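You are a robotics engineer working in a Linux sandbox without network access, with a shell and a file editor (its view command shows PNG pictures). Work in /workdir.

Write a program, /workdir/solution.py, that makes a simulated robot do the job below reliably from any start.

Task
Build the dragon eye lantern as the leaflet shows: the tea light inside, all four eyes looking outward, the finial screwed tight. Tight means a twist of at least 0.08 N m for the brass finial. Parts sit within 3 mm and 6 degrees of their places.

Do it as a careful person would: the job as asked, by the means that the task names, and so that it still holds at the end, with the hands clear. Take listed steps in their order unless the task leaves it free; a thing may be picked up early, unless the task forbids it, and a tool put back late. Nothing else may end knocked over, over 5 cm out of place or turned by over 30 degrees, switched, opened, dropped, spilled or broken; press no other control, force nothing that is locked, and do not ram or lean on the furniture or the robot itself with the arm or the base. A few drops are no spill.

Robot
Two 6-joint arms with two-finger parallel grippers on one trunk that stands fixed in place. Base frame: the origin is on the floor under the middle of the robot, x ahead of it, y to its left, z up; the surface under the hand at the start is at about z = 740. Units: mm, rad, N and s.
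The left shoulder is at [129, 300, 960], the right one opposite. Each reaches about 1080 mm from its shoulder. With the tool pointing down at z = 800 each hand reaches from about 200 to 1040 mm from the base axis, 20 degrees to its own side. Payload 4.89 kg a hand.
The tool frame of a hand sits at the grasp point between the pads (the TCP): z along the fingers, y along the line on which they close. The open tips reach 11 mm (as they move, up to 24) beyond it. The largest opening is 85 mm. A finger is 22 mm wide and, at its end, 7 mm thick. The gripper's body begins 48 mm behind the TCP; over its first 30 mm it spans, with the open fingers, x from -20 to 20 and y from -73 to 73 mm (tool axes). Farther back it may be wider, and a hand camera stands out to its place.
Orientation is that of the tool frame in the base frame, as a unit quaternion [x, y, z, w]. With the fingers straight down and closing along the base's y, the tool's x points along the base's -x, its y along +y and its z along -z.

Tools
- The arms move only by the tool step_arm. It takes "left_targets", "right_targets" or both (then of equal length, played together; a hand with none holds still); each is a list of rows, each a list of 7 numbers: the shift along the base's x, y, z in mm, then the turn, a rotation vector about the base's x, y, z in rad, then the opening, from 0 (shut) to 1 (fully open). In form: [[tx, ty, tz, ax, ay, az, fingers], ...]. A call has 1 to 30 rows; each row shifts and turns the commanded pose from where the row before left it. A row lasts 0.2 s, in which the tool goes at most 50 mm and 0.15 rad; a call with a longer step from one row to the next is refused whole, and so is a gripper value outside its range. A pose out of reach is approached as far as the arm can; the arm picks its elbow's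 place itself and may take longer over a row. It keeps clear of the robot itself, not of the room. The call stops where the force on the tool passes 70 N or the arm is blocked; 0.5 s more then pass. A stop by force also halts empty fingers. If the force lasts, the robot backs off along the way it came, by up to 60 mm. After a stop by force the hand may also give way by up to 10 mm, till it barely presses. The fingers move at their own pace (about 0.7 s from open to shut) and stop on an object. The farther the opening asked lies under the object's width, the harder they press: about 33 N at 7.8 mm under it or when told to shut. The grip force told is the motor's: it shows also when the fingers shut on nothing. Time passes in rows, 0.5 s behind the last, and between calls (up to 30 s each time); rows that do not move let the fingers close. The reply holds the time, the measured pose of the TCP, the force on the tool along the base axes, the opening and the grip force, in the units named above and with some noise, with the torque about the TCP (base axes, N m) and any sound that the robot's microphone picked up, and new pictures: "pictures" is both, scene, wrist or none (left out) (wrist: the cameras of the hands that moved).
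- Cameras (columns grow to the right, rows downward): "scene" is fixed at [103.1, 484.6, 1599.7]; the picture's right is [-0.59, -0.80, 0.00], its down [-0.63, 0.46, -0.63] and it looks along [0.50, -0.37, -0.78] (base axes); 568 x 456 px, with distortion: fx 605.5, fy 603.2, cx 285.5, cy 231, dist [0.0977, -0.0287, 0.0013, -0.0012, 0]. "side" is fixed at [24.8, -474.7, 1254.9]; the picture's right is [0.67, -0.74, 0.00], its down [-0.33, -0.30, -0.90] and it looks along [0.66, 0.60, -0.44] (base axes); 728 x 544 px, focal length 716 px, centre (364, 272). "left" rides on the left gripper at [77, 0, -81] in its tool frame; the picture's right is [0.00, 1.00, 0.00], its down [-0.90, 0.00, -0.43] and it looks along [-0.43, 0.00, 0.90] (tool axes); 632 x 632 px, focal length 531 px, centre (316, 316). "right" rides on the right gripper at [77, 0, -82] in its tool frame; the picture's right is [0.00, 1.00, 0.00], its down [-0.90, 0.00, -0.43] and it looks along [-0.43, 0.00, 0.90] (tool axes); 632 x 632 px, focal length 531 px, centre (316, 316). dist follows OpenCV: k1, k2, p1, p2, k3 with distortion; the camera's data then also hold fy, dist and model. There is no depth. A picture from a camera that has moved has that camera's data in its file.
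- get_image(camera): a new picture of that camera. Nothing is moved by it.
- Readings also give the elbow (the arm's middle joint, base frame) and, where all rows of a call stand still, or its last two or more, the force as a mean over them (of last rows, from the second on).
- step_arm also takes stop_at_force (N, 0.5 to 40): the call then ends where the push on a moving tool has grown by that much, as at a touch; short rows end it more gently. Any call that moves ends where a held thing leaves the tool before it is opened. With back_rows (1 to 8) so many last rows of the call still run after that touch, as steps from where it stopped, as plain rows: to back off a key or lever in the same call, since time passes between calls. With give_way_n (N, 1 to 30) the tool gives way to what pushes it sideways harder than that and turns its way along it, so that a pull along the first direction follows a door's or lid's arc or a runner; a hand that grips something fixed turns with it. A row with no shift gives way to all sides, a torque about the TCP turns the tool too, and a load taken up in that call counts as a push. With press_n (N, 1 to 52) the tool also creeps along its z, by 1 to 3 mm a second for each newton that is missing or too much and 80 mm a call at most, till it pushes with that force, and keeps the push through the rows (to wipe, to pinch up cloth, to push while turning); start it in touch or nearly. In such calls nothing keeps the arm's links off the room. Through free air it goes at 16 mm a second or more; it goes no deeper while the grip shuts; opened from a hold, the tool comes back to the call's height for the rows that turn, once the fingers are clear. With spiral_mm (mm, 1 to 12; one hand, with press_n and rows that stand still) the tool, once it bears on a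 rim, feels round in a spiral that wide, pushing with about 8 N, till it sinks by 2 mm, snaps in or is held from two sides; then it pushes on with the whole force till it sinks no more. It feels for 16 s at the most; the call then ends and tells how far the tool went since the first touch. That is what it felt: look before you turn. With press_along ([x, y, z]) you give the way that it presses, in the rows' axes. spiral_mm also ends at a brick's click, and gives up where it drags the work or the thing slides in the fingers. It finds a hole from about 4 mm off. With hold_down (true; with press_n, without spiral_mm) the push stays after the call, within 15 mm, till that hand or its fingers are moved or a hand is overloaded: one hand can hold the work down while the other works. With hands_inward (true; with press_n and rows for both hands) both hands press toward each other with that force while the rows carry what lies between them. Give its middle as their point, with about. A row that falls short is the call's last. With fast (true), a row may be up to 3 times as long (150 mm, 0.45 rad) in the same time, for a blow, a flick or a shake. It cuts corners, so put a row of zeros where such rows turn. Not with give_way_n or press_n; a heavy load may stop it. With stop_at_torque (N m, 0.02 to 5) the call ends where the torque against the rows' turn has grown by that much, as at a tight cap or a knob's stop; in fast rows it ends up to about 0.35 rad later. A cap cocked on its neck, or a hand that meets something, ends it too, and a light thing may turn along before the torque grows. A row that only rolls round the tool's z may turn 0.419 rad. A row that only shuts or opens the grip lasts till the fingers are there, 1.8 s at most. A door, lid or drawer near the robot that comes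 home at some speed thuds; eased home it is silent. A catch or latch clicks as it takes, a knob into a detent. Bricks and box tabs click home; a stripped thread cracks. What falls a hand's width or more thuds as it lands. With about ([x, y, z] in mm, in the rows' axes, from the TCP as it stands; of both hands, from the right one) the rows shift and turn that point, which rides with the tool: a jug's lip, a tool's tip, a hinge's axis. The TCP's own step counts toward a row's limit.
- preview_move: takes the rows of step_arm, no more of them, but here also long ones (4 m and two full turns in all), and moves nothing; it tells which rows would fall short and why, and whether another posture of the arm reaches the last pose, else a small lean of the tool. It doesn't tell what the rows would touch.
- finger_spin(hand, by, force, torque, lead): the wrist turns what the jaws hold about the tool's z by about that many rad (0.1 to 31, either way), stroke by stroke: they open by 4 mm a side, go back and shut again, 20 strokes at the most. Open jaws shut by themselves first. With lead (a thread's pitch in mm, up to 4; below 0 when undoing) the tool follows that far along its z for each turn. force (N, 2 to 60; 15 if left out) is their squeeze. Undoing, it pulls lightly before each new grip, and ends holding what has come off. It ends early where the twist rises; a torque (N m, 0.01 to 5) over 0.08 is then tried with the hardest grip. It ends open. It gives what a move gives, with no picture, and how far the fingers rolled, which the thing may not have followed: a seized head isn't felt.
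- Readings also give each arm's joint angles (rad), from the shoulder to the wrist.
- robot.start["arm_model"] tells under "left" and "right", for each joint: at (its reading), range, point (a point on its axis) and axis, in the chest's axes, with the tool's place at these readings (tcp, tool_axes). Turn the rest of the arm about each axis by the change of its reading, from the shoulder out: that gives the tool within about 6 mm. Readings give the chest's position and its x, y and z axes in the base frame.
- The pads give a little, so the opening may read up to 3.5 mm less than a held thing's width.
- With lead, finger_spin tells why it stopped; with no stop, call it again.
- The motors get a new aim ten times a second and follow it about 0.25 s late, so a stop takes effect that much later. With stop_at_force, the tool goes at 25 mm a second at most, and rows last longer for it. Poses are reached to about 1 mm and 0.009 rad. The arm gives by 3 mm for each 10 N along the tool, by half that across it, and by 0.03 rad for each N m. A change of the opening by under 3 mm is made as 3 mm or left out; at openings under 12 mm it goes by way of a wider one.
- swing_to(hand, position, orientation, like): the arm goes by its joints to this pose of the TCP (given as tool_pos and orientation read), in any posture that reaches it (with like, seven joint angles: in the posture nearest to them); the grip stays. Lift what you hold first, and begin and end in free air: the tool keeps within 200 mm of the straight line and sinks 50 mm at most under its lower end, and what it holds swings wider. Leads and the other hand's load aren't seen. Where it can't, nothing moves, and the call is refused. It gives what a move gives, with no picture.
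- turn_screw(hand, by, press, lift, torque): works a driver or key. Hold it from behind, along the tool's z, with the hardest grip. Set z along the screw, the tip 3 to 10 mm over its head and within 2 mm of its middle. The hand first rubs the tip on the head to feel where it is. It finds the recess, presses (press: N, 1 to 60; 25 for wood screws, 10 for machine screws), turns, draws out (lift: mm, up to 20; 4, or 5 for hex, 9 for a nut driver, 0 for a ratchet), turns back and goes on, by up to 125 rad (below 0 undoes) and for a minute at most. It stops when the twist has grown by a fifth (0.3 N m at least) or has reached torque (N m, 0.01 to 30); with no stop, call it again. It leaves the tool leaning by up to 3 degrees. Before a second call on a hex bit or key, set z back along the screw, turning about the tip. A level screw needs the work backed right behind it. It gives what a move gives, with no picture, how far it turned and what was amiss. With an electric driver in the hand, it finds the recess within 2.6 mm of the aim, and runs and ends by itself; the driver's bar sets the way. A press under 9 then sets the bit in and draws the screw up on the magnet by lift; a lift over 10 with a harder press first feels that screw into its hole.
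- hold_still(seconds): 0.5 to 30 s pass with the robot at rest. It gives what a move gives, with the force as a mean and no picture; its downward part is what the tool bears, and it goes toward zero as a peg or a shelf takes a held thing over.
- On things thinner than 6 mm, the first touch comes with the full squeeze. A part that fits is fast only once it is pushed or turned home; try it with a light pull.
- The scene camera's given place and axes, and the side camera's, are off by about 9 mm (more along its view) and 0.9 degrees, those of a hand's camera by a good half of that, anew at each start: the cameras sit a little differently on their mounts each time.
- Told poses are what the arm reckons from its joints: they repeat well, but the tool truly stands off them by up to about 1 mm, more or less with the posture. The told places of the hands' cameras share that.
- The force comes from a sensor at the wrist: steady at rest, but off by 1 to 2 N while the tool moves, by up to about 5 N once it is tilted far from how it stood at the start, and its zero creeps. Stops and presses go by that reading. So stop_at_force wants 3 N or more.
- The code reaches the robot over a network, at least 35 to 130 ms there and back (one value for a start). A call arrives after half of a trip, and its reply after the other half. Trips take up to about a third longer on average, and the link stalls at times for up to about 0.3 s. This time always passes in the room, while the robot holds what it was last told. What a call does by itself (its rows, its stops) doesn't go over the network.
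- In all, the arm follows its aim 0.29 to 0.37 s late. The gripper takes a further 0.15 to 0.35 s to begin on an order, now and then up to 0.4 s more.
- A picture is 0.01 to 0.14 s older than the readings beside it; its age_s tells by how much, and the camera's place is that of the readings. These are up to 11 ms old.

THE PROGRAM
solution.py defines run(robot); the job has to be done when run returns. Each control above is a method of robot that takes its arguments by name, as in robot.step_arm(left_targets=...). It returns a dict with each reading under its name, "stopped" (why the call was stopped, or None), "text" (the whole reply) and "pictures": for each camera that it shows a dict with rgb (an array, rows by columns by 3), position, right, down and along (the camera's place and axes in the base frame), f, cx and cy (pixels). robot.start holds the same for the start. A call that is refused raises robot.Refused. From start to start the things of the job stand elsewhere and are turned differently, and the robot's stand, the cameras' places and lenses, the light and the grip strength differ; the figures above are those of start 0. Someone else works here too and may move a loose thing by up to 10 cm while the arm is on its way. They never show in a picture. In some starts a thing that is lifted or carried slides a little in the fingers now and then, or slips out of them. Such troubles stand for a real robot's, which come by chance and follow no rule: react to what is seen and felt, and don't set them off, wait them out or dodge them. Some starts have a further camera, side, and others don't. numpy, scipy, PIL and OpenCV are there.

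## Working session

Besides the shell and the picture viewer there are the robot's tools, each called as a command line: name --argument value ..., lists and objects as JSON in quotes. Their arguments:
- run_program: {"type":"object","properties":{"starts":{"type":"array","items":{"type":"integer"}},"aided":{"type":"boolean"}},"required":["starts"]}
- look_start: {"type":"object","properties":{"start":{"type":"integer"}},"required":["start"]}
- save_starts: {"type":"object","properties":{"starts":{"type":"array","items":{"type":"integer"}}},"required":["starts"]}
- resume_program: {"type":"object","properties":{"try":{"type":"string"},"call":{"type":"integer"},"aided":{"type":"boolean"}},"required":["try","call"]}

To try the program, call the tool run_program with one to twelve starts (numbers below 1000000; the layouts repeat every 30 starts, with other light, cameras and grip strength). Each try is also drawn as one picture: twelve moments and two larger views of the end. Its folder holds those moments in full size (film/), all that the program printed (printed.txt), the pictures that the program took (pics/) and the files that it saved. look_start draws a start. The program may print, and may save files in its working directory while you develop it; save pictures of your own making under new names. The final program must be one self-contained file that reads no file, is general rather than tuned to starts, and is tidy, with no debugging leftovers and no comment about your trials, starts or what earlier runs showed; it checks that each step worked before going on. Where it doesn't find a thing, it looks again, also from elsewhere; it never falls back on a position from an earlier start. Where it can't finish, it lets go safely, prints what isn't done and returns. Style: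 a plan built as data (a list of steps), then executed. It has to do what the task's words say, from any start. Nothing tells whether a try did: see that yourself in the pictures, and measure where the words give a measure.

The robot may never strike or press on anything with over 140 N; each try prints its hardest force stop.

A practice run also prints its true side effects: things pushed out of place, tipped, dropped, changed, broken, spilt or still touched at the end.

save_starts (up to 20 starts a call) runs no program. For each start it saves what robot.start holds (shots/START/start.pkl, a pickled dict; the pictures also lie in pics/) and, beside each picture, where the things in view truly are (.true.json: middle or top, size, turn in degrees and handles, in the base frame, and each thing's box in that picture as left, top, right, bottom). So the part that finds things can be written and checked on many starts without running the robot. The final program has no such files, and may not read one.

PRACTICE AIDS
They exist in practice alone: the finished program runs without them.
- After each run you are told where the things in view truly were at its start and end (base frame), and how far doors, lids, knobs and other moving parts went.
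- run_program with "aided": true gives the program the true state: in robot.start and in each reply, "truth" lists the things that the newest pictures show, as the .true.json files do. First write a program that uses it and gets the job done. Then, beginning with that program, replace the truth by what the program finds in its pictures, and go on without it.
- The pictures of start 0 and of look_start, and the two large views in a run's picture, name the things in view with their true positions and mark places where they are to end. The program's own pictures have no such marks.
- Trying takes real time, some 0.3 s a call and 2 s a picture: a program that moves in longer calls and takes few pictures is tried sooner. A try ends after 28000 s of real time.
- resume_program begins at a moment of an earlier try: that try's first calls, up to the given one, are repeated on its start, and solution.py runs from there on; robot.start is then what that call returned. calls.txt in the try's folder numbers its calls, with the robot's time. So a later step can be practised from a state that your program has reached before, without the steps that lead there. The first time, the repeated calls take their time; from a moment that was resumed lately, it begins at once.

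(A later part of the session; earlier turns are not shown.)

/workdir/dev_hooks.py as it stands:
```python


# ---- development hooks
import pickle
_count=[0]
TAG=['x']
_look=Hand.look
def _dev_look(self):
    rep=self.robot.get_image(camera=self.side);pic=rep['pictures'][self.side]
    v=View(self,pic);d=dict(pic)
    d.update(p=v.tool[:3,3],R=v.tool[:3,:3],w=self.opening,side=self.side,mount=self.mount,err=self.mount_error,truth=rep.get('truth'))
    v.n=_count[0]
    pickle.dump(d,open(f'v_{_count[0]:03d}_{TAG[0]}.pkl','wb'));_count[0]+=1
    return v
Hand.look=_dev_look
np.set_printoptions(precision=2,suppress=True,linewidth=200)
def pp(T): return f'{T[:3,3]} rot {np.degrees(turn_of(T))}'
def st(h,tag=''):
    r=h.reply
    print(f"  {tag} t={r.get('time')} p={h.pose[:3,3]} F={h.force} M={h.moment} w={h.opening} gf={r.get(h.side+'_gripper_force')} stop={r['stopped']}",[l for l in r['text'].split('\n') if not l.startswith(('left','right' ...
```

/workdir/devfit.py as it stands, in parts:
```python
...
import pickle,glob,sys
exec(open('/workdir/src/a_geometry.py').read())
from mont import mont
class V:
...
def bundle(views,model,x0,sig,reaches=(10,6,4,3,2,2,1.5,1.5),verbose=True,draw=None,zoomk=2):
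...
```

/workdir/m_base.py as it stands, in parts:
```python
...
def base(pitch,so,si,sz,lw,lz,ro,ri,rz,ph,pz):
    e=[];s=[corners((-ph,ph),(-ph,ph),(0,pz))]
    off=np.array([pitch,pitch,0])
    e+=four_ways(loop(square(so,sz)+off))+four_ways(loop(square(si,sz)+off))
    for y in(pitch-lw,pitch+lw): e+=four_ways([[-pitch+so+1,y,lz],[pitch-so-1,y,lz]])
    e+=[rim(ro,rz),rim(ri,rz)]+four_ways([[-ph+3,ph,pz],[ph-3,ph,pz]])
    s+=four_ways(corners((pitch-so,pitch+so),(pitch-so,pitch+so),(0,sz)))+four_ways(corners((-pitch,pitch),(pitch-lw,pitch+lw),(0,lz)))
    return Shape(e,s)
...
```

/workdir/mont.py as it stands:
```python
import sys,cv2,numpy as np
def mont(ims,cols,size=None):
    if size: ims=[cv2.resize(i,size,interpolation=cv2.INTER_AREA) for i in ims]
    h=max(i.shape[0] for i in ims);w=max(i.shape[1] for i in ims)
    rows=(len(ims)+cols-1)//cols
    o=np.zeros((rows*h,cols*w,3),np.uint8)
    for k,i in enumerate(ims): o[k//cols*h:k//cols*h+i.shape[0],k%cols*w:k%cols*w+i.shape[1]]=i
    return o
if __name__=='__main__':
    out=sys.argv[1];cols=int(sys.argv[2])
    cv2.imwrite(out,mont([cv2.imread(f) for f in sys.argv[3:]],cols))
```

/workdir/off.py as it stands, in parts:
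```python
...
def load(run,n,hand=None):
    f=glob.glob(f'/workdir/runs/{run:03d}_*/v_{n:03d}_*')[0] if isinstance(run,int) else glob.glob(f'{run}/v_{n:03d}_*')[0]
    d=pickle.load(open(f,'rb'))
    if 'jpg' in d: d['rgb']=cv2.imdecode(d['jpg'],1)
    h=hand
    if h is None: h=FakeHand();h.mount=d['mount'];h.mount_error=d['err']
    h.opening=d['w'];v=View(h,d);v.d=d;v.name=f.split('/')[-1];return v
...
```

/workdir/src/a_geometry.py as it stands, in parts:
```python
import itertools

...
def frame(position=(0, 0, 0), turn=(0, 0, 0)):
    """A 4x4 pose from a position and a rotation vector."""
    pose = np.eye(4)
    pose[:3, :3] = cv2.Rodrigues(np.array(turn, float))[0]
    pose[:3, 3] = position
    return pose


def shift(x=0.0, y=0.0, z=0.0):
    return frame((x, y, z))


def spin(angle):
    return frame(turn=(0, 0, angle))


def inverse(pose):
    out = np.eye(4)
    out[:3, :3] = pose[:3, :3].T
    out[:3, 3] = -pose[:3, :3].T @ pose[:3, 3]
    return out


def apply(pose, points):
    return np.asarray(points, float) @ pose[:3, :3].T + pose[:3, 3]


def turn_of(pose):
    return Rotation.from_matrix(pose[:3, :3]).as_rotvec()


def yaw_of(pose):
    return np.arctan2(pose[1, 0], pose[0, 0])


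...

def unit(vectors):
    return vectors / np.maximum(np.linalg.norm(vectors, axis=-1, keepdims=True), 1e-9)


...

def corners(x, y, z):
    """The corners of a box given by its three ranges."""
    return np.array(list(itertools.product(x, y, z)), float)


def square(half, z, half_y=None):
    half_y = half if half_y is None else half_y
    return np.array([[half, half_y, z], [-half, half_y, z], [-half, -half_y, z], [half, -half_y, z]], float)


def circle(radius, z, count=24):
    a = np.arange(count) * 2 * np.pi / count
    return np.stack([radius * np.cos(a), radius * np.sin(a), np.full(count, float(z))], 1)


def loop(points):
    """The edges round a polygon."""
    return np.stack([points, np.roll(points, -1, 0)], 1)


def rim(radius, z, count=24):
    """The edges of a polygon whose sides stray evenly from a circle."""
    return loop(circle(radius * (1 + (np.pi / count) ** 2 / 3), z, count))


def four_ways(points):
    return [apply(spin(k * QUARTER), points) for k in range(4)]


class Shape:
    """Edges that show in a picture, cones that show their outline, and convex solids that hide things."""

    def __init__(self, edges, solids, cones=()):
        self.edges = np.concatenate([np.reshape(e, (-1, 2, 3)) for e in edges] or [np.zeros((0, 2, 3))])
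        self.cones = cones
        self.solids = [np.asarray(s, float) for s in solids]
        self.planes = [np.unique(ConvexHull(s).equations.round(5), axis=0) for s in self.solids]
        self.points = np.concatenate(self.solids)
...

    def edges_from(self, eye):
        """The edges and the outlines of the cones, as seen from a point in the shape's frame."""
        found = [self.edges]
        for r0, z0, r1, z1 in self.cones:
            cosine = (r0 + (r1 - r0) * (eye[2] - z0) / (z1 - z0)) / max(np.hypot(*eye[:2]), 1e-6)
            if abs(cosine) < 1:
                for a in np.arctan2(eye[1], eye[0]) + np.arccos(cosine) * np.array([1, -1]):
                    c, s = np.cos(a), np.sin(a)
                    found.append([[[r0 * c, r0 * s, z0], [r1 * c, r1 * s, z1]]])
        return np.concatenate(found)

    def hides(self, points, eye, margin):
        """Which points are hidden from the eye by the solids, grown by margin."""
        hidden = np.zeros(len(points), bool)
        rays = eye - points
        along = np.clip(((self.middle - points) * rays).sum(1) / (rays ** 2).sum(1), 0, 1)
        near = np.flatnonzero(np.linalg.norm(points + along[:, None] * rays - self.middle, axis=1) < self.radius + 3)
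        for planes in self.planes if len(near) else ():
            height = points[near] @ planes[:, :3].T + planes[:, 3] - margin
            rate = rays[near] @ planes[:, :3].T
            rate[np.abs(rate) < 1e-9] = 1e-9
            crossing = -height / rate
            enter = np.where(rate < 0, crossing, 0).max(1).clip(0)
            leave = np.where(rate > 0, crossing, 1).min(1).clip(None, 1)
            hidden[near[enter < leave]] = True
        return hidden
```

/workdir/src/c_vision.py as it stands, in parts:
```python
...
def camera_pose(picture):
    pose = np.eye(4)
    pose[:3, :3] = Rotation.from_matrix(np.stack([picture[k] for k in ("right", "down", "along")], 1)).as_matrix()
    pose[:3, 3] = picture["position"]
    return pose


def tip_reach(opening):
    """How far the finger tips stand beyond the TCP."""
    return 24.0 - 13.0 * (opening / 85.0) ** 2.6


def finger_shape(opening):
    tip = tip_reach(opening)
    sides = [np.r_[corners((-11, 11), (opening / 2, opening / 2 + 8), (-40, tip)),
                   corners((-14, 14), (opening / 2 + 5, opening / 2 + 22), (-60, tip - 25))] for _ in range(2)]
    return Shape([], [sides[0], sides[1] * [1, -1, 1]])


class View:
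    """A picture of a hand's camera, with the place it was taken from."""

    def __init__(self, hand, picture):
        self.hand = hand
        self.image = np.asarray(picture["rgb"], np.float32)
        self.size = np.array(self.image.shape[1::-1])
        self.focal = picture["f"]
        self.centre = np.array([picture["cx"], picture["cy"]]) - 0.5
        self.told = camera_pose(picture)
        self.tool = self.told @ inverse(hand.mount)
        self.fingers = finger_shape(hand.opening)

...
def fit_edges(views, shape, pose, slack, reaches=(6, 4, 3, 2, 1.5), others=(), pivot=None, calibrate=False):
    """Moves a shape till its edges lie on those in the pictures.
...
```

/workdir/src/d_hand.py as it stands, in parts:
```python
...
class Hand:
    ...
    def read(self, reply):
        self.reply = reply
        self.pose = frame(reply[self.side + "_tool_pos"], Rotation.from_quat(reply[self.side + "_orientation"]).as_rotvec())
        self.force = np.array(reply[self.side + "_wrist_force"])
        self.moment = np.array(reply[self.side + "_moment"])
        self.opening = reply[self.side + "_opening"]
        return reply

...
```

View /workdir/v/a.png

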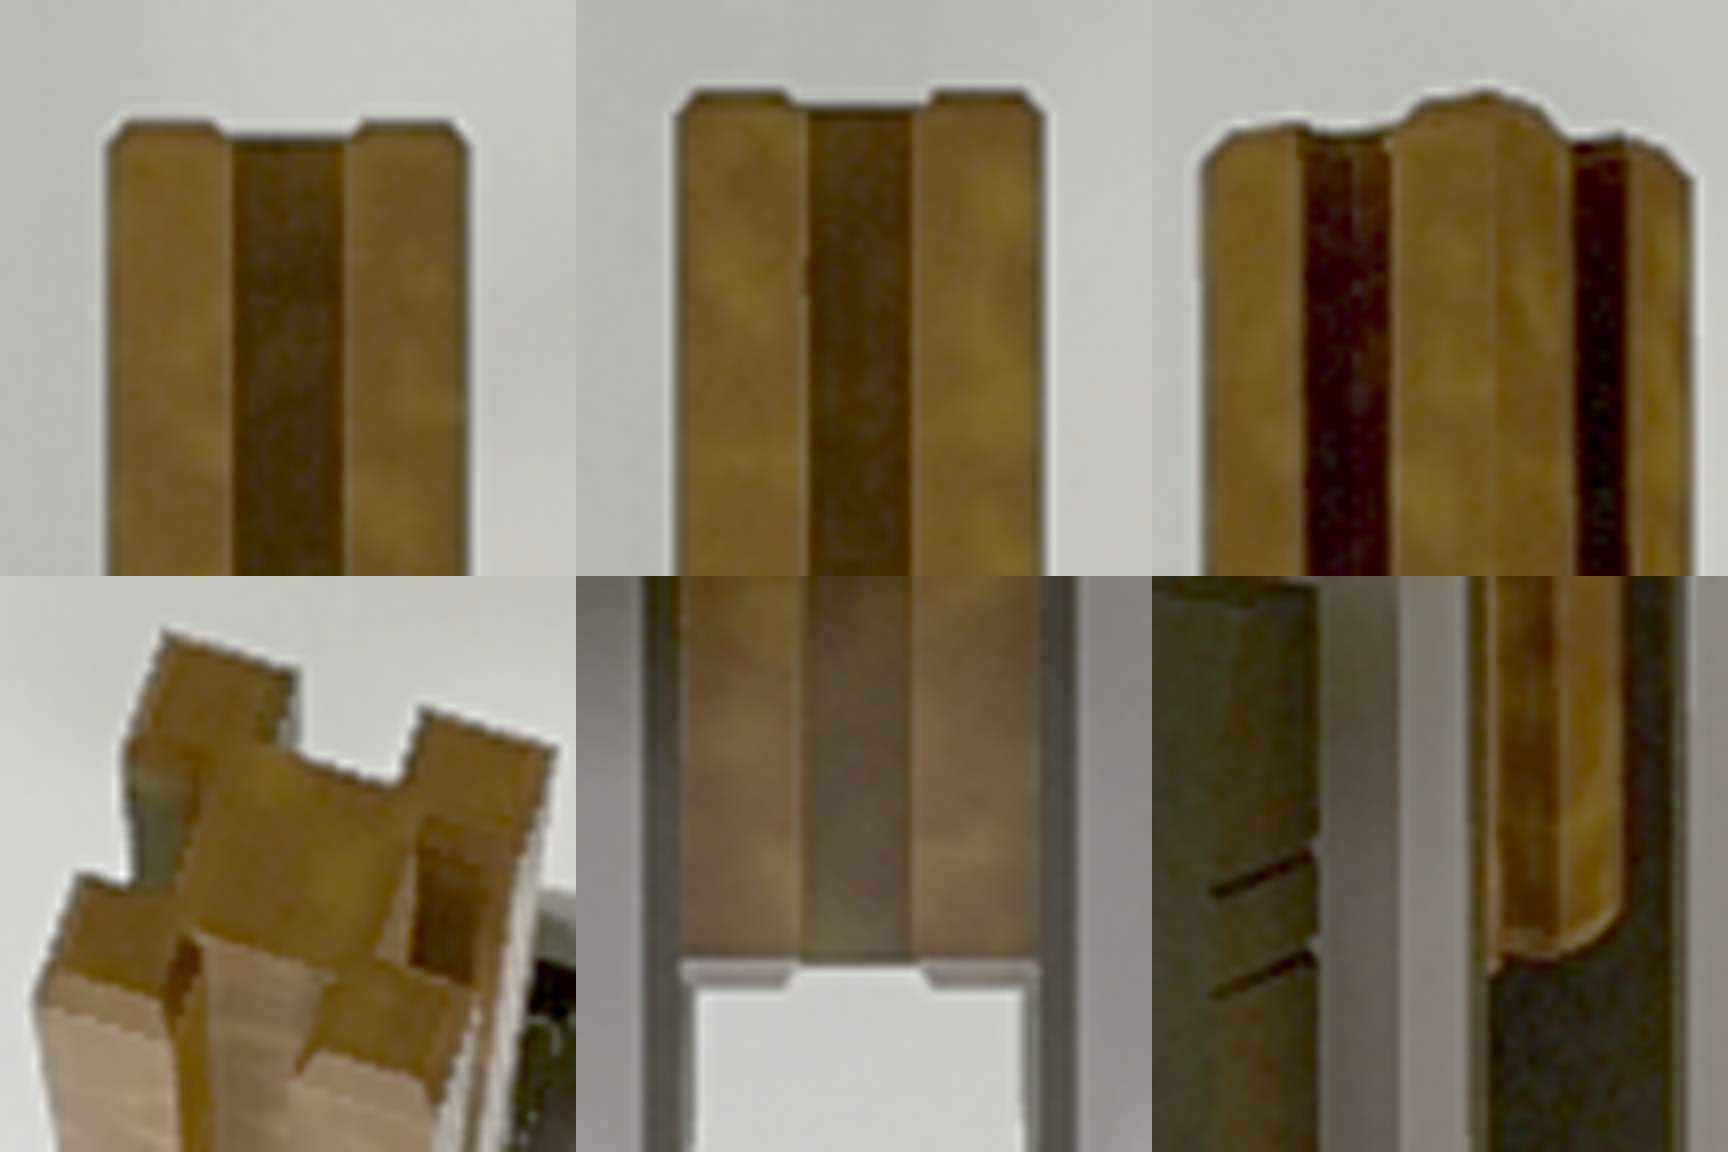

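```bash
cd /workdir && df -h . | tail -1; du -sh runs/007_start0 runs/007_start0/pics; ls runs/007_start0/pics | head -8; cat > m_post.py <<'E'
from devfit import *
def G(R,*ns): return [V(glob.glob(f'runs/{R:03d}_start0/v_{n:03d}_*')[0]) for n in ns]
ML=dict(zip([f'mleft{j}' for j in range(6)],[2.19,-3.04,3.25,*np.radians([-.65,-.07,-.06])]))
MR=dict(zip([f'mright{j}' for j in range(6)],[-.49,-2.57,-1.24,-.0023,.0046,.0011]))
@cached
def post(a,g,c,d,k):
    m,h=(a+g)/2,(a-g)/2
    lv=[square(h-c,0),square(h,d),square(h,100-d),square(h-c,100)];lv=[l+[m,m,0] for l in lv]
    e=[loop(lv[0]),loop(lv[3]),loop(lv[1]),loop(lv[2])]+[np.stack(p,1) for p in zip(lv,lv[1:])]
    e=np.concatenate(e+[[[[k,-2.2,z],[k,2.2,z]] for z in(0,100)]])
    return Shape(four_ways(e),four_ways(np.concatenate(lv))+[corners((-k,k),(-k,k),(0,100))])
K='a g c d k'.split()
vs=G(4,25,26,27)+G(7,12)+G(3,4,5,6)
x0=dict(x=457.4,y=60.9,yaw=np.radians(5.1),a=8,g=2.25,c=.8,d=1.5,k=4,**ML,**MR);sig=dict(x=1,y=1,yaw=.02)
for i in range(len(vs)):
    for j in range(2): x0[f'v{i}_{j}']=0;sig[f'v{i}_{j}']=.5
model=lambda x,v:[(post(x,K),frame([x['x'],x['y'],752],[0,0,x['yaw']])),(Shape([],[corners((-12,12),(-12,12),(0,14))]),frame([x['x'],x['y'],752],[0,0,x['yaw']]))]
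x=bundle(vs,model,x0,sig,reaches=(4,3,2,2))
x=bundle(vs,model,x,{**sig,**dict(a=.5,g=.5,c=.5,d=1,k=.5)},reaches=(2,2,1.5,1.5,1.5),draw='v/a.png',zoomk=4)
@cached
def eye(w,h,y,z,w2,h2,y2):
    o=circle(1,0,32)[:,[0,2,1]]
    return Shape([loop(o*[w,0,h]+[0,y,z]),loop(o*[w2,0,h2]+[0,y2,z])],[corners((-37.3,37.3),(-1.96,1.96),(0,82.8))])
E
python m_post.py; python - <<'E'
exec(open('/workdir/off.py').read())
ims=[]
for run,n,c in ((7,67,(240,0,632,440)),(3,18,(120,100,520,540)),(3,19,(120,100,520,540))):
    v=load(run,n) if run!=3 else None
    d=pickle.load(open(glob.glob(f'runs/{run:03d}_*/v_{n:03d}_*')[0],'rb'))
    ims.append(cv2.resize((255*(d['rgb'][c[1]:c[3],c[0]:c[2],::-1]/255)**.7).astype(np.uint8),None,fx=1.7,fy=1.7,interpolation=cv2.INTER_CUBIC))
cv2.imwrite('v/b.png',mont(ims,3))
E
```

```text
/dev/vda        252G  1.9G   80G   3% /
121M	runs/007_start0
000_left.json
000_left.png
000_right.json
000_right.png
000_scene.json
000_scene.png
000_side.json
000_side.png
x=457.24(0.19)  y=61.22(0.19)  yaw=0.0890(0.0043)  v0_0=0.09(0.21)  v0_1=0.12(0.2)  v1_0=-0.12(0.2)  v1_1=0.49(0.2)  v2_0=0.18(0.23)  v2_1=0.24(0.19)  v3_0=0.12(0.22)  v3_1=0.12(0.2)  v4_0=-0.07(0.21)  v4_1=-0.34(0.2)  v5_0=-0.25(0.21)  v5_1=-0.44(0.21)  v6_0=0.08(0.21)  v6_1=-0.26(0.21)
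median |res| [0.22, 0.22, 0.38, 0.23, 0.32, 0.25, 0.38]
x=457.25(0.19)  y=61.23(0.19)  yaw=0.0893(0.0043)  a=7.97(0.03)  g=2.28(0.045)  c=0.87(0.059)  d=1.74(0.2)  k=4.03(0.073)  v0_0=0.06(0.21)  v0_1=0.17(0.2)  v1_0=-0.15(0.2)  v1_1=0.45(0.21)  v2_0=0.28(0.22)  v2_1=0.29(0.19)  v3_0=0.19(0.22)  v3_1=0.15(0.2)  v4_0=-0.09(0.22)  v4_1=-0.34(0.2)  v5_0=-0.32(0.21)  v5_1=-0.51(0.21)  v6_0=0.08(0.21)  v6_1=-0.29(0.21)
median |res| [0.16, 0.15, 0.28, 0.18, 0.3, 0.25, 0.21]
```

View /workdir/v/a.png

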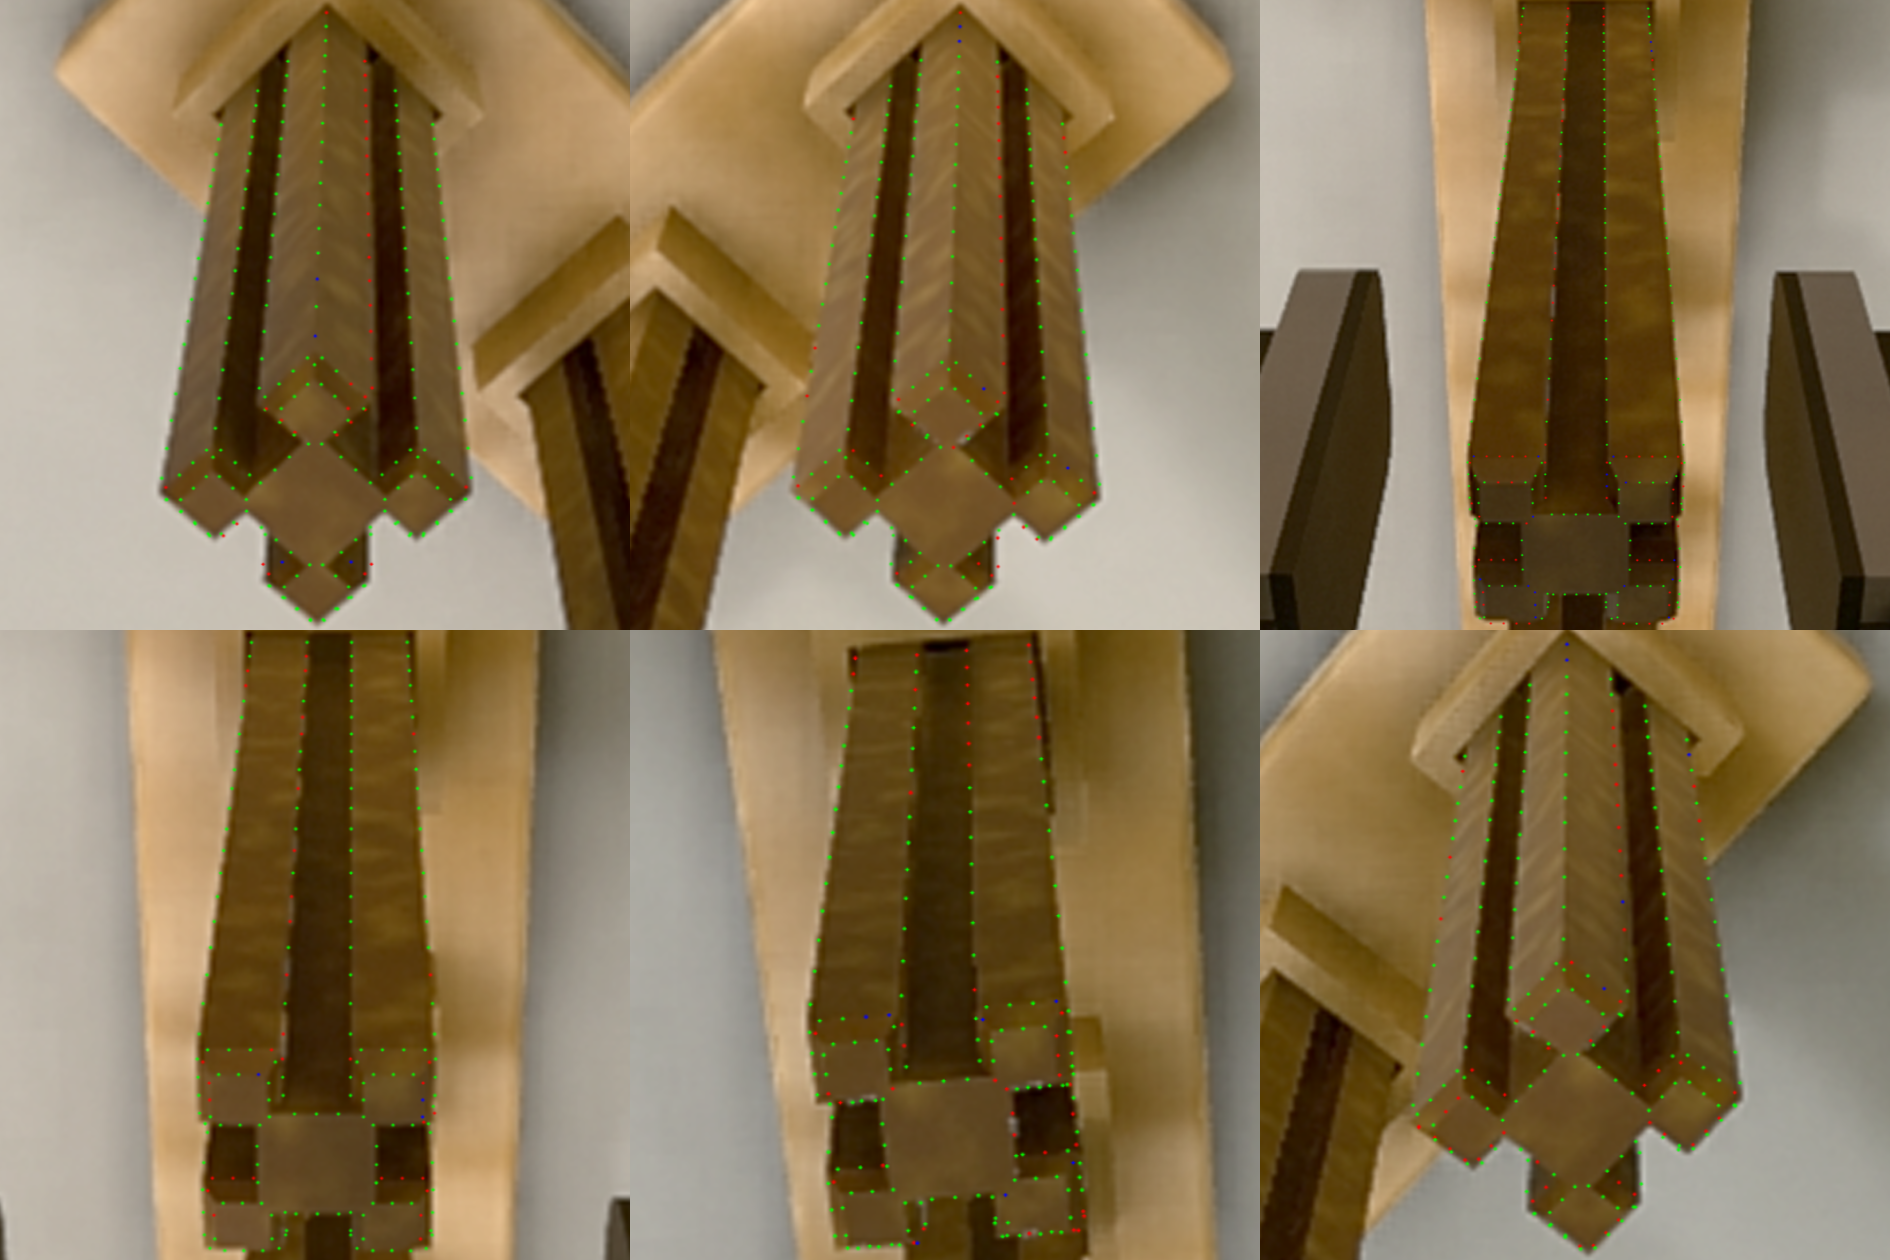

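View /workdir/v/b.png

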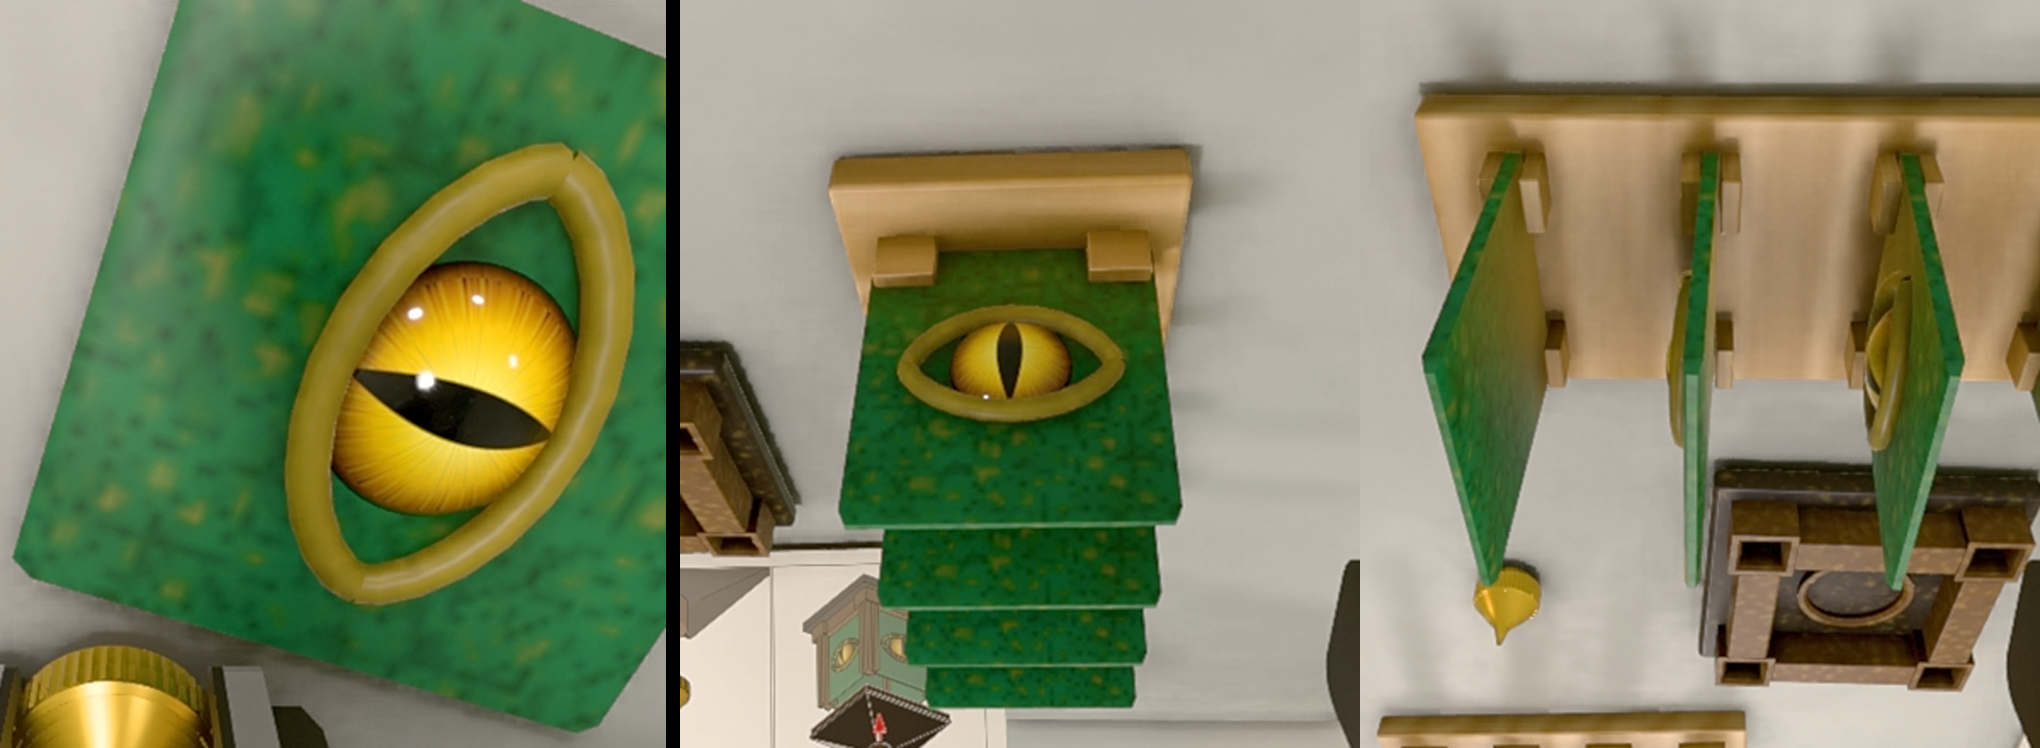

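```bash
cd /workdir && python - <<'E'
s=open('src/a_geometry.py').read()
a=s.index('class Shape:');b=s.index('    def edges_from')
s=s[:a]+'''class Solid:
    """A convex body, kept as its corners, its bounding planes and points along its edges."""

    def __init__(self, points):
        self.points = np.asarray(points, float)
        hull = ConvexHull(self.points)
        box = np.c_[np.r_[np.eye(3), -np.eye(3)], np.r_[-self.points.max(0), self.points.min(0)]]
        self.planes = np.unique(np.r_[hull.equations, box].round(4), axis=0)
        ends = self.points[np.unique(np.sort(np.concatenate([loop(face) for face in hull.simplices])), axis=0)]
        wire = np.concatenate([np.linspace(a, b, int(np.linalg.norm(b - a) / 5) + 2) for a, b in ends])
        self.wire = wire[np.unique((wire / 3).round(), axis=0, return_index=True)[1]]

    def heights(self, points):
        return points @ self.planes[:, :3].T + self.planes[:, 3]


class Shape:
    """What a thing looks like and fills: edges, cones that show their outline, convex solids and colour swatches.

    A swatch is a row of a point, the way it faces (zero: any) and the colour seen there.
    """

    def __init__(self, solids, edges=(), cones=(), swatches=()):
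        self.solids = [Solid(s) for s in solids]
        self.edges = np.concatenate([np.zeros((0, 2, 3))] + [np.reshape(e, (-1, 2, 3)) for e in edges])
        self.cones = cones
        self.swatches = np.concatenate([np.zeros((0, 7)), *swatches])
        self.points = np.concatenate([s.points for s in self.solids])
        self.wire = np.concatenate([s.wire for s in self.solids])
        self.low, self.high = self.points.min(0), self.points.max(0)
        self.middle = (self.low + self.high) / 2
        self.radius = np.linalg.norm(self.points - self.middle, axis=1).max()

    def distance(self, points, most):
        """A lower bound of the points' least distance from the solids, told up to most."""
        near = points[((points > self.low - most) & (points < self.high + most)).all(1)]
        return min(s.heights(near).max(1).min(initial=most) for s in self.solids)

'''+s[b:]
s=s.replace('''        for planes in self.planes if len(near) else ():
            height = points[near] @ planes[:, :3].T + planes[:, 3] - margin
            rate = rays[near] @ planes[:, :3].T
''','''        for solid in self.solids if len(near) else ():
            height = solid.heights(points[near]) - margin
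            rate = rays[near] @ solid.planes[:, :3].T
''')
s=s.replace('''def unit(vectors):''','''def at_height(pose, z):
    return shift(z=z - pose[2, 3]) @ pose


def step_between(start, end):
    """The shift and the turn, in the base's axes, that lead from one pose to another."""
    return np.r_[end[:3, 3] - start[:3, 3], turn_of(end @ inverse(start))]


def nudged(pose, step):
    return frame(pose[:3, 3] + step[:3], turn_of(frame(turn=step[3:]) @ pose))


def unit(vectors):''')
s=s.replace('''def square(half''','''def square(half''').replace('''def corners(x, y, z):
    """The corners of a box given by its three ranges."""''','''def grid(x, y, z):
    """All points with these coordinates; of three ranges, the corners of a box."""''')
s+='''

def gap(shape, pose, other, other_pose, most):
    """The room between two shapes, told up to most; below zero where they overlap."""
    between = inverse(other_pose) @ pose
    if np.linalg.norm(apply(between, shape.middle) - other.middle) > shape.radius + other.radius + most:
        return most
    return min(other.distance(apply(between, shape.wire), most), shape.distance(apply(inverse(between), other.wire), most))
'''
open('src/a_geometry.py','w').write(s)
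s=open('src/c_vision.py').read()
a=s.index('def tip_reach');b=s.index('class View')
s=s[:a]+s[b:]
s=s.replace('finger_shape(hand.opening)','hand_shape(round(hand.opening), fingers_only=True)')
open('src/c_vision.py','w').write(s)
E
cat > src/b_parts.py <<'E'


# ---------------------------------------------------------------- the kit (mm; z = 0 is a part's foot)

PITCH = 42.0
FLOOR = 12.0
SILL = 28.0
BOARD = 12.0
SLOT_DEPTH = 14.0
POST_LENGTH = 100.0
PANE_HEIGHT = 82.8
SKIRT = 8.0
NECK = 53.6
STUD = 65.0

POST_SLOTS = [shift(y=48 * (k - 1.5), z=BOARD) for k in range(4)]
PANE_SLOTS = [shift(y=50 * (k - 1.5), z=BOARD) for k in range(4)]


def base_shape():
    corner = np.array([PITCH, PITCH, 0])
    edges = four_ways(loop(square(11.85, SILL) + corner)) + four_ways(loop(square(9.45, SILL) + corner))
    for y in (PITCH - 7.9, PITCH + 7.9):
        edges += four_ways([[-29, y, SILL - 0.3], [29, y, SILL - 0.3]])
    edges += [rim(23.1, 16)] + four_ways([[-58, 60.8, 9], [58, 60.8, 9]])
    solids = [grid((-60.8, 60.8), (-60.8, 60.8), (0, 9))]
    solids += four_ways(grid((-11.85, 11.85), (-11.85, 11.85), (0, SILL)) + corner)
    solids += four_ways(grid((-PITCH, PITCH), (PITCH - 7.9, PITCH + 7.9), (0, SILL - 0.3)))
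    return Shape(solids, edges)


def light_shape():
    solids = [np.r_[circle(19, 0), circle(19, 22)], np.r_[circle(3, 22, 8), circle(4.4, 31, 8), [[0, 0, 43]]]]
    return Shape(solids, [rim(19, 22), rim(19, 0)], [(19, 0, 19, 22)])


def post_shape():
    """A square core with a bar at each corner, chamfered at both ends."""
    bar = [square(half, z) + [5.12, 5.12, 0] for half, z in ((2, 0), (2.85, 1.7), (2.85, 98.3), (2, POST_LENGTH))]
    edges = [[[x, y, 1.7], [x, y, 98.3]] for x, y in ((7.97, 7.97), (7.97, 2.27), (2.27, 7.97))]
    edges += [[level[0], level[k]] for level in bar for k in (1, 3)]
    edges += [[[4, -2.2, z], [4, 2.2, z]] for z in (0, POST_LENGTH)]
    return Shape(four_ways(np.concatenate(bar)) + [grid((-4, 4), (-4, 4), (0, POST_LENGTH))], four_ways(edges))


def pane_shape():
    """A plate with tapered ends; its eye looks along -y."""
    levels = [square(35.85, 0, 1.0), square(37.3, 3, 1.96), square(37.3, PANE_HEIGHT - 3, 1.96), square(35.85, PANE_HEIGHT, 1.0)]
    edges = [np.stack(pair, 1) for pair in zip(levels, levels[1:])]
    edges += [loop(levels[0]), loop(levels[1])[1::2], loop(levels[2])[1::2], loop(levels[3])]
    oval = circle(1, 0, 16)[:, [0, 2, 1]]
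    eye = np.concatenate([oval * [w, 0, h] + [0, y, PANE_HEIGHT / 2] for w, h, y in ((28, 17.5, -2), (26, 15, -6.5))])
    return Shape([np.concatenate(levels), eye], edges)


def roof_shape():
    eave, crown = square(57.1, 10.8), square(12.3, 35.5)
    solids = [np.r_[square(56, 0), square(57.1, SKIRT), eave, crown], np.r_[circle(11.9, 35), circle(11.9, NECK)],
              np.r_[circle(3, NECK, 8), circle(3, STUD, 8)]]
    return Shape(solids, [loop(eave), np.stack([eave, crown], 1), rim(11.9, NECK)], [(11.9, 35.5, 11.9, NECK), (3, 54, 3, 64)])


def finial_shape():
    solids = [np.r_[circle(13.4, 4.8), circle(13.4, 12.5), circle(2.85, 24)], np.r_[circle(8.7, 0), circle(8.7, 4.8)],
              np.r_[circle(2.85, 24, 8), circle(0.9, 30.8, 8)]]
    cones = [(13.5, 4.8, 13.5, 13), (13.1, 13, 2.85, 24), (2.85, 24, 0.9, 30.8)]
    return Shape(solids, [rim(13.5, 4.8), rim(13.4, 13)], cones)


def holder_shape(half_width, half_length, blocks):
    """A board with blocks on it, each given by its middle and its half sides."""
    tops = [square(a, BOARD + SLOT_DEPTH, b) + [x, y, 0] for x, y, a, b in blocks]
    outline = square(half_width, 10.5, half_length)
    return Shape([np.r_[top, top * [1, 1, 0]] for top in tops + [outline]], [loop(top) for top in tops + [outline]])


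LEAFLET_SLOPE = frame(turn=(1.05, 0, 0))


def leaflet_shape():
    """A printed sheet on a stand; it faces -y and its lower edge is the x axis."""
    sheet = apply(LEAFLET_SLOPE, grid((-212, 212), (0, 297), (0,)))
    lines = [[[x, 7, 0], [x, 272, 0]] for x in (-202, -100, 1, 102, 203)] + [[[-202, y, 0], [203, y, 0]] for y in (7, 139, 272)]
    return Shape([np.r_[sheet, sheet * [1, 1, 0]]], [apply(LEAFLET_SLOPE, lines)])


SHAPES = {
    "base": base_shape(),
    "light": light_shape(),
    "post": post_shape(),
    "pane": pane_shape(),
    "roof": roof_shape(),
    "finial": finial_shape(),
    "post holder": holder_shape(23, 95, [(0, slot[1, 3], 12.05, 12.05) for slot in POST_SLOTS]),
    "pane holder": holder_shape(46.1, 100, [(x, slot[1, 3] + y, 7.7, 2.15)
                                            for slot in PANE_SLOTS for x in (-28.1, 28.1) for y in (-5.25, 5.25)]),
    "leaflet": leaflet_shape(),
}


def joined(placed):
    """One shape made of several, each with its pose."""
    return Shape([apply(pose, solid.points) for shape, pose in placed for solid in shape.solids],
                 [apply(pose, shape.edges) for shape, pose in placed],
                 [(r0, z0 + pose[2, 3], r1, z1 + pose[2, 3]) for shape, pose in placed for r0, z0, r1, z1 in shape.cones])


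class Thing:
    def __init__(self, kind, pose):
        self.kind, self.shape, self.pose = kind, SHAPES[kind], pose
E
cat > src/d_hand.py <<'E'


# ---------------------------------------------------------------- hands

DOWN = np.diag([-1.0, 1.0, -1.0, 1.0])
FULL_OPENING = 85.0
STILL = np.zeros(6)


def pointing_down(position, yaw, lean=0.0):
    """The tool's pose with its camera behind it, seen in the direction yaw."""
    return shift(*position) @ spin(yaw) @ DOWN @ frame(turn=(0, lean, 0))


def tip_reach(opening):
    """How far the finger tips stand beyond the TCP."""
    return 24.5 - 13.5 * (opening / FULL_OPENING) ** 3


@functools.lru_cache(None)
def hand_shape(opening, fingers_only=False):
    tip, inner = tip_reach(opening), opening / 2
    finger = [grid((-11, 11), (inner, inner + 7), (tip - 38, tip)),
              grid((-7.5, 7.5), (inner + 6, inner + 13.5), (tip - 38, tip - 4.5)),
              np.r_[grid((-20, 20), (inner + 1, inner + 34), (tip - 41,)), grid((-20, 20), (10, 65 + opening / 7.5), (-68, -95))]]
    fingers = finger + [solid * [1, -1, 1] for solid in finger]
    body = [grid((-20, 20), (-25, 25), (-48, -80)), np.r_[circle(41, -76, 12), circle(41, -230, 12)],
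            grid((-56, 100), (-17, 17), (-120, -80))]
    return Shape(fingers if fingers_only else fingers + body)


class Hand:
    """One arm with its gripper and its camera."""

    WRIST_TO_TCP, WRIST_LINK, WRIST_OFFSET, FOREARM_OFFSET, SPAN, ROLL = 242.0, 100.0, 134.0, 127.0, 805.0, 2.85

    def __init__(self, robot, side):
        self.robot, self.side, self.sign = robot, side, 1 if side == "left" else -1
        self.read(robot.start)
        self.grip = self.opening
        self.aim, self.settled = self.pose.copy(), 1
        model, chest = robot.start["arm_model"][side], np.transpose(robot.start["chest axes"])
        self.shoulder = robot.start["chest position"] + chest @ model["point"][0]
        tool = frame(self.pose[:3, 3], Rotation.from_matrix(chest @ np.transpose(model["tool_axes"])).as_rotvec())
        self.mount = inverse(tool) @ camera_pose(robot.start["pictures"][side])
        self.mount_error, self.calibrated = np.eye(4), False

    def read(self, reply):
        self.reply = reply
        self.pose = frame(reply[self.side + "_tool_pos"], Rotation.from_quat(reply[self.side + "_orientation"]).as_rotvec())
        self.force = np.array(reply[self.side + "_wrist_force"])
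        self.moment = np.array(reply[self.side + "_moment"])
        self.opening = reply[self.side + "_opening"]
        return reply

    def wrist(self, position, direction):
        """The tool's pose with the last joint at zero, the middles of the wrist's joints, and the arm plane's normal."""
        centre = position - self.WRIST_TO_TCP * direction
        x, y, _ = centre - self.shoulder
        heading = np.arctan2(y, x) + self.sign * np.arcsin(min(self.WRIST_OFFSET / np.hypot(x, y), 1))
        across = np.array([-np.sin(heading), np.cos(heading), 0])
        link = unit(np.cross(direction, across))
        knuckle = centre - self.WRIST_LINK * link
        pose = shift(*position)
        pose[:3, :3] = np.stack([-link, np.cross(link, direction), direction], 1)
        return pose, np.array([centre, knuckle, knuckle + self.sign * self.FOREARM_OFFSET * across]), across

    def roll(self, tool):
        return yaw_of(inverse(self.wrist(tool[:3, 3], tool[:3, 2])[0]) @ tool)

    def reaches(self, tool):
        _, joints, across = self.wrist(tool[:3, 3], tool[:3, 2])
        arm = joints[1] - self.shoulder + self.sign * self.WRIST_OFFSET * across
        return (np.linalg.norm(arm) < self.SPAN and np.cross(arm, across)[2] > 120 and joints[:, 0].min() > 170
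                and abs(across @ tool[:3, 2]) < 0.9 and abs(self.roll(tool)) < self.ROLL)

    def path(self, start, end, pace):
        """Poses a row apart on a straight line, along which the last joint turns evenly and so stays in its range."""
        rolls = self.roll(start), self.roll(end)
        count = int(np.linalg.norm(end[:3, 3] - start[:3, 3]) / pace) + 1
        while True:
            poses = [self.wrist((1 - s) * start[:3, 3] + s * end[:3, 3], unit((1 - s) * start[:3, 2] + s * end[:3, 2]))[0]
                     @ spin((1 - s) * rolls[0] + s * rolls[1]) for s in np.linspace(0, 1, count + 1)]
            turn = max(np.linalg.norm(step_between(a, b)[3:]) for a, b in zip(poses, poses[1:]))
            if turn < 0.145:
                return poses
            count = int(count * turn / 0.14) + 1

    def play(self, steps, **options):
        """Plays rows of shifts and turns; tells why they were stopped, if so."""
        for first in range(0, len(steps), 30):
            rows = [[*map(float, step), self.grip / FULL_OPENING] for step in steps[first:first + 30]]
            stopped = self.read(self.robot.step_arm(**{self.side + "_targets": rows}, **options))["stopped"]
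            if stopped:
                self.aim, self.settled = self.pose.copy(), 0
                return stopped
        self.aim = functools.reduce(nudged, steps, self.aim)
        return None

    def steps_through(self, targets, pace):
        paths = [self.path(start, end, pace) for start, end in zip((self.aim, *targets), targets)]
        return [step_between(a, b) for poses in paths for a, b in zip(poses, poses[1:])]

    def move(self, *targets, pace=40.0):
        """Moves through free air. The commanded pose is not told, so it is averaged from where the tool settles."""
        stopped = self.play(self.steps_through(targets, pace) + [STILL])
        if not stopped:
            self.settled += 1
            self.aim = nudged(self.aim, step_between(self.aim, self.pose) / min(self.settled, 5))
        return stopped

    def feel(self, target, pace, force):
        """Moves till the tool meets something."""
        return self.play(self.steps_through([target], pace), stop_at_force=force)

    def set_grip(self, width):
        self.grip = float(np.clip(width, 0, FULL_OPENING))
        self.play([STILL, STILL])

    def look(self):
        return View(self, self.robot.get_image(camera=self.side)["pictures"][self.side])

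    def aimed_at(self, point, yaw, distance, lean=0.0):
        """The tool's pose that puts a point in the middle of the picture."""
        pose = pointing_down((0, 0, 0), yaw, lean)
        return shift(*(point - apply(pose @ self.mount, (0, 0, distance)))) @ pose
E
sed -i 's/^import itertools/import functools\nimport itertools/' src/a_geometry.py
cat > explore6.py <<'E'
def run(robot):
    L=Hand(robot,'left');R=Hand(robot,'right')
    T={}
    for t in robot.start['truth']: T.setdefault(t['name'],[]).append(t)
    print('right',R.move(pointing_down((350,-480,1100),0)))
    vs=[];TAG[0]='survey'
    for x,y in ((450,400),(680,400),(680,130),(640,-110),(450,-130),(450,130)):
        tg=pointing_down((x,y,1080),0);print(L.reaches(tg),L.move(tg),L.roll(tg),L.reply['left_joint angles'],np.abs(step_between(tg,L.pose)).max());vs.append(L.look())
        for t in vs[-1].truth: T.setdefault(t['name'],[t])
    t=T['lantern base'][0];base=Thing('base',frame([*t['centre'][:2],t['foot_top_z'][0]],[0,0,np.radians(t['yaw'])]))
    c=apply(base.pose,(0,0,25));vs=[];TAG[0]='cal'
    for yaw,d,lean in((0,240,0),(1.2,240,0),(1.2,270,.44),(-1.2,270,.44),(-1.2,240,0)):
        tg=L.aimed_at(c,yaw,d,lean);print(L.reaches(tg),L.move(tg),tg[:3,3],np.abs(step_between(tg,L.pose)).max());vs.append(L.look())
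    f=fit_edges(vs,base.shape,base.pose,[2,2,2,0,0,.03],(20,16,12,8,6,4,3,2,1.5,1.5),calibrate=True)
    print(pp(f.pose),f.match,pp(L.mount_error));TAG[0]='calibrated';L.look()
E
sed -i "s/    v.n=_count\[0\]/    v.n=_count[0];v.truth=rep.get('truth')/" dev_hooks.py
cat src/[a-d]_*.py dev_hooks.py explore6.py > solution.py && time python -c "import solution"
```

```text
real	0m0.382s
user	0m0.534s
sys	0m0.044s
```

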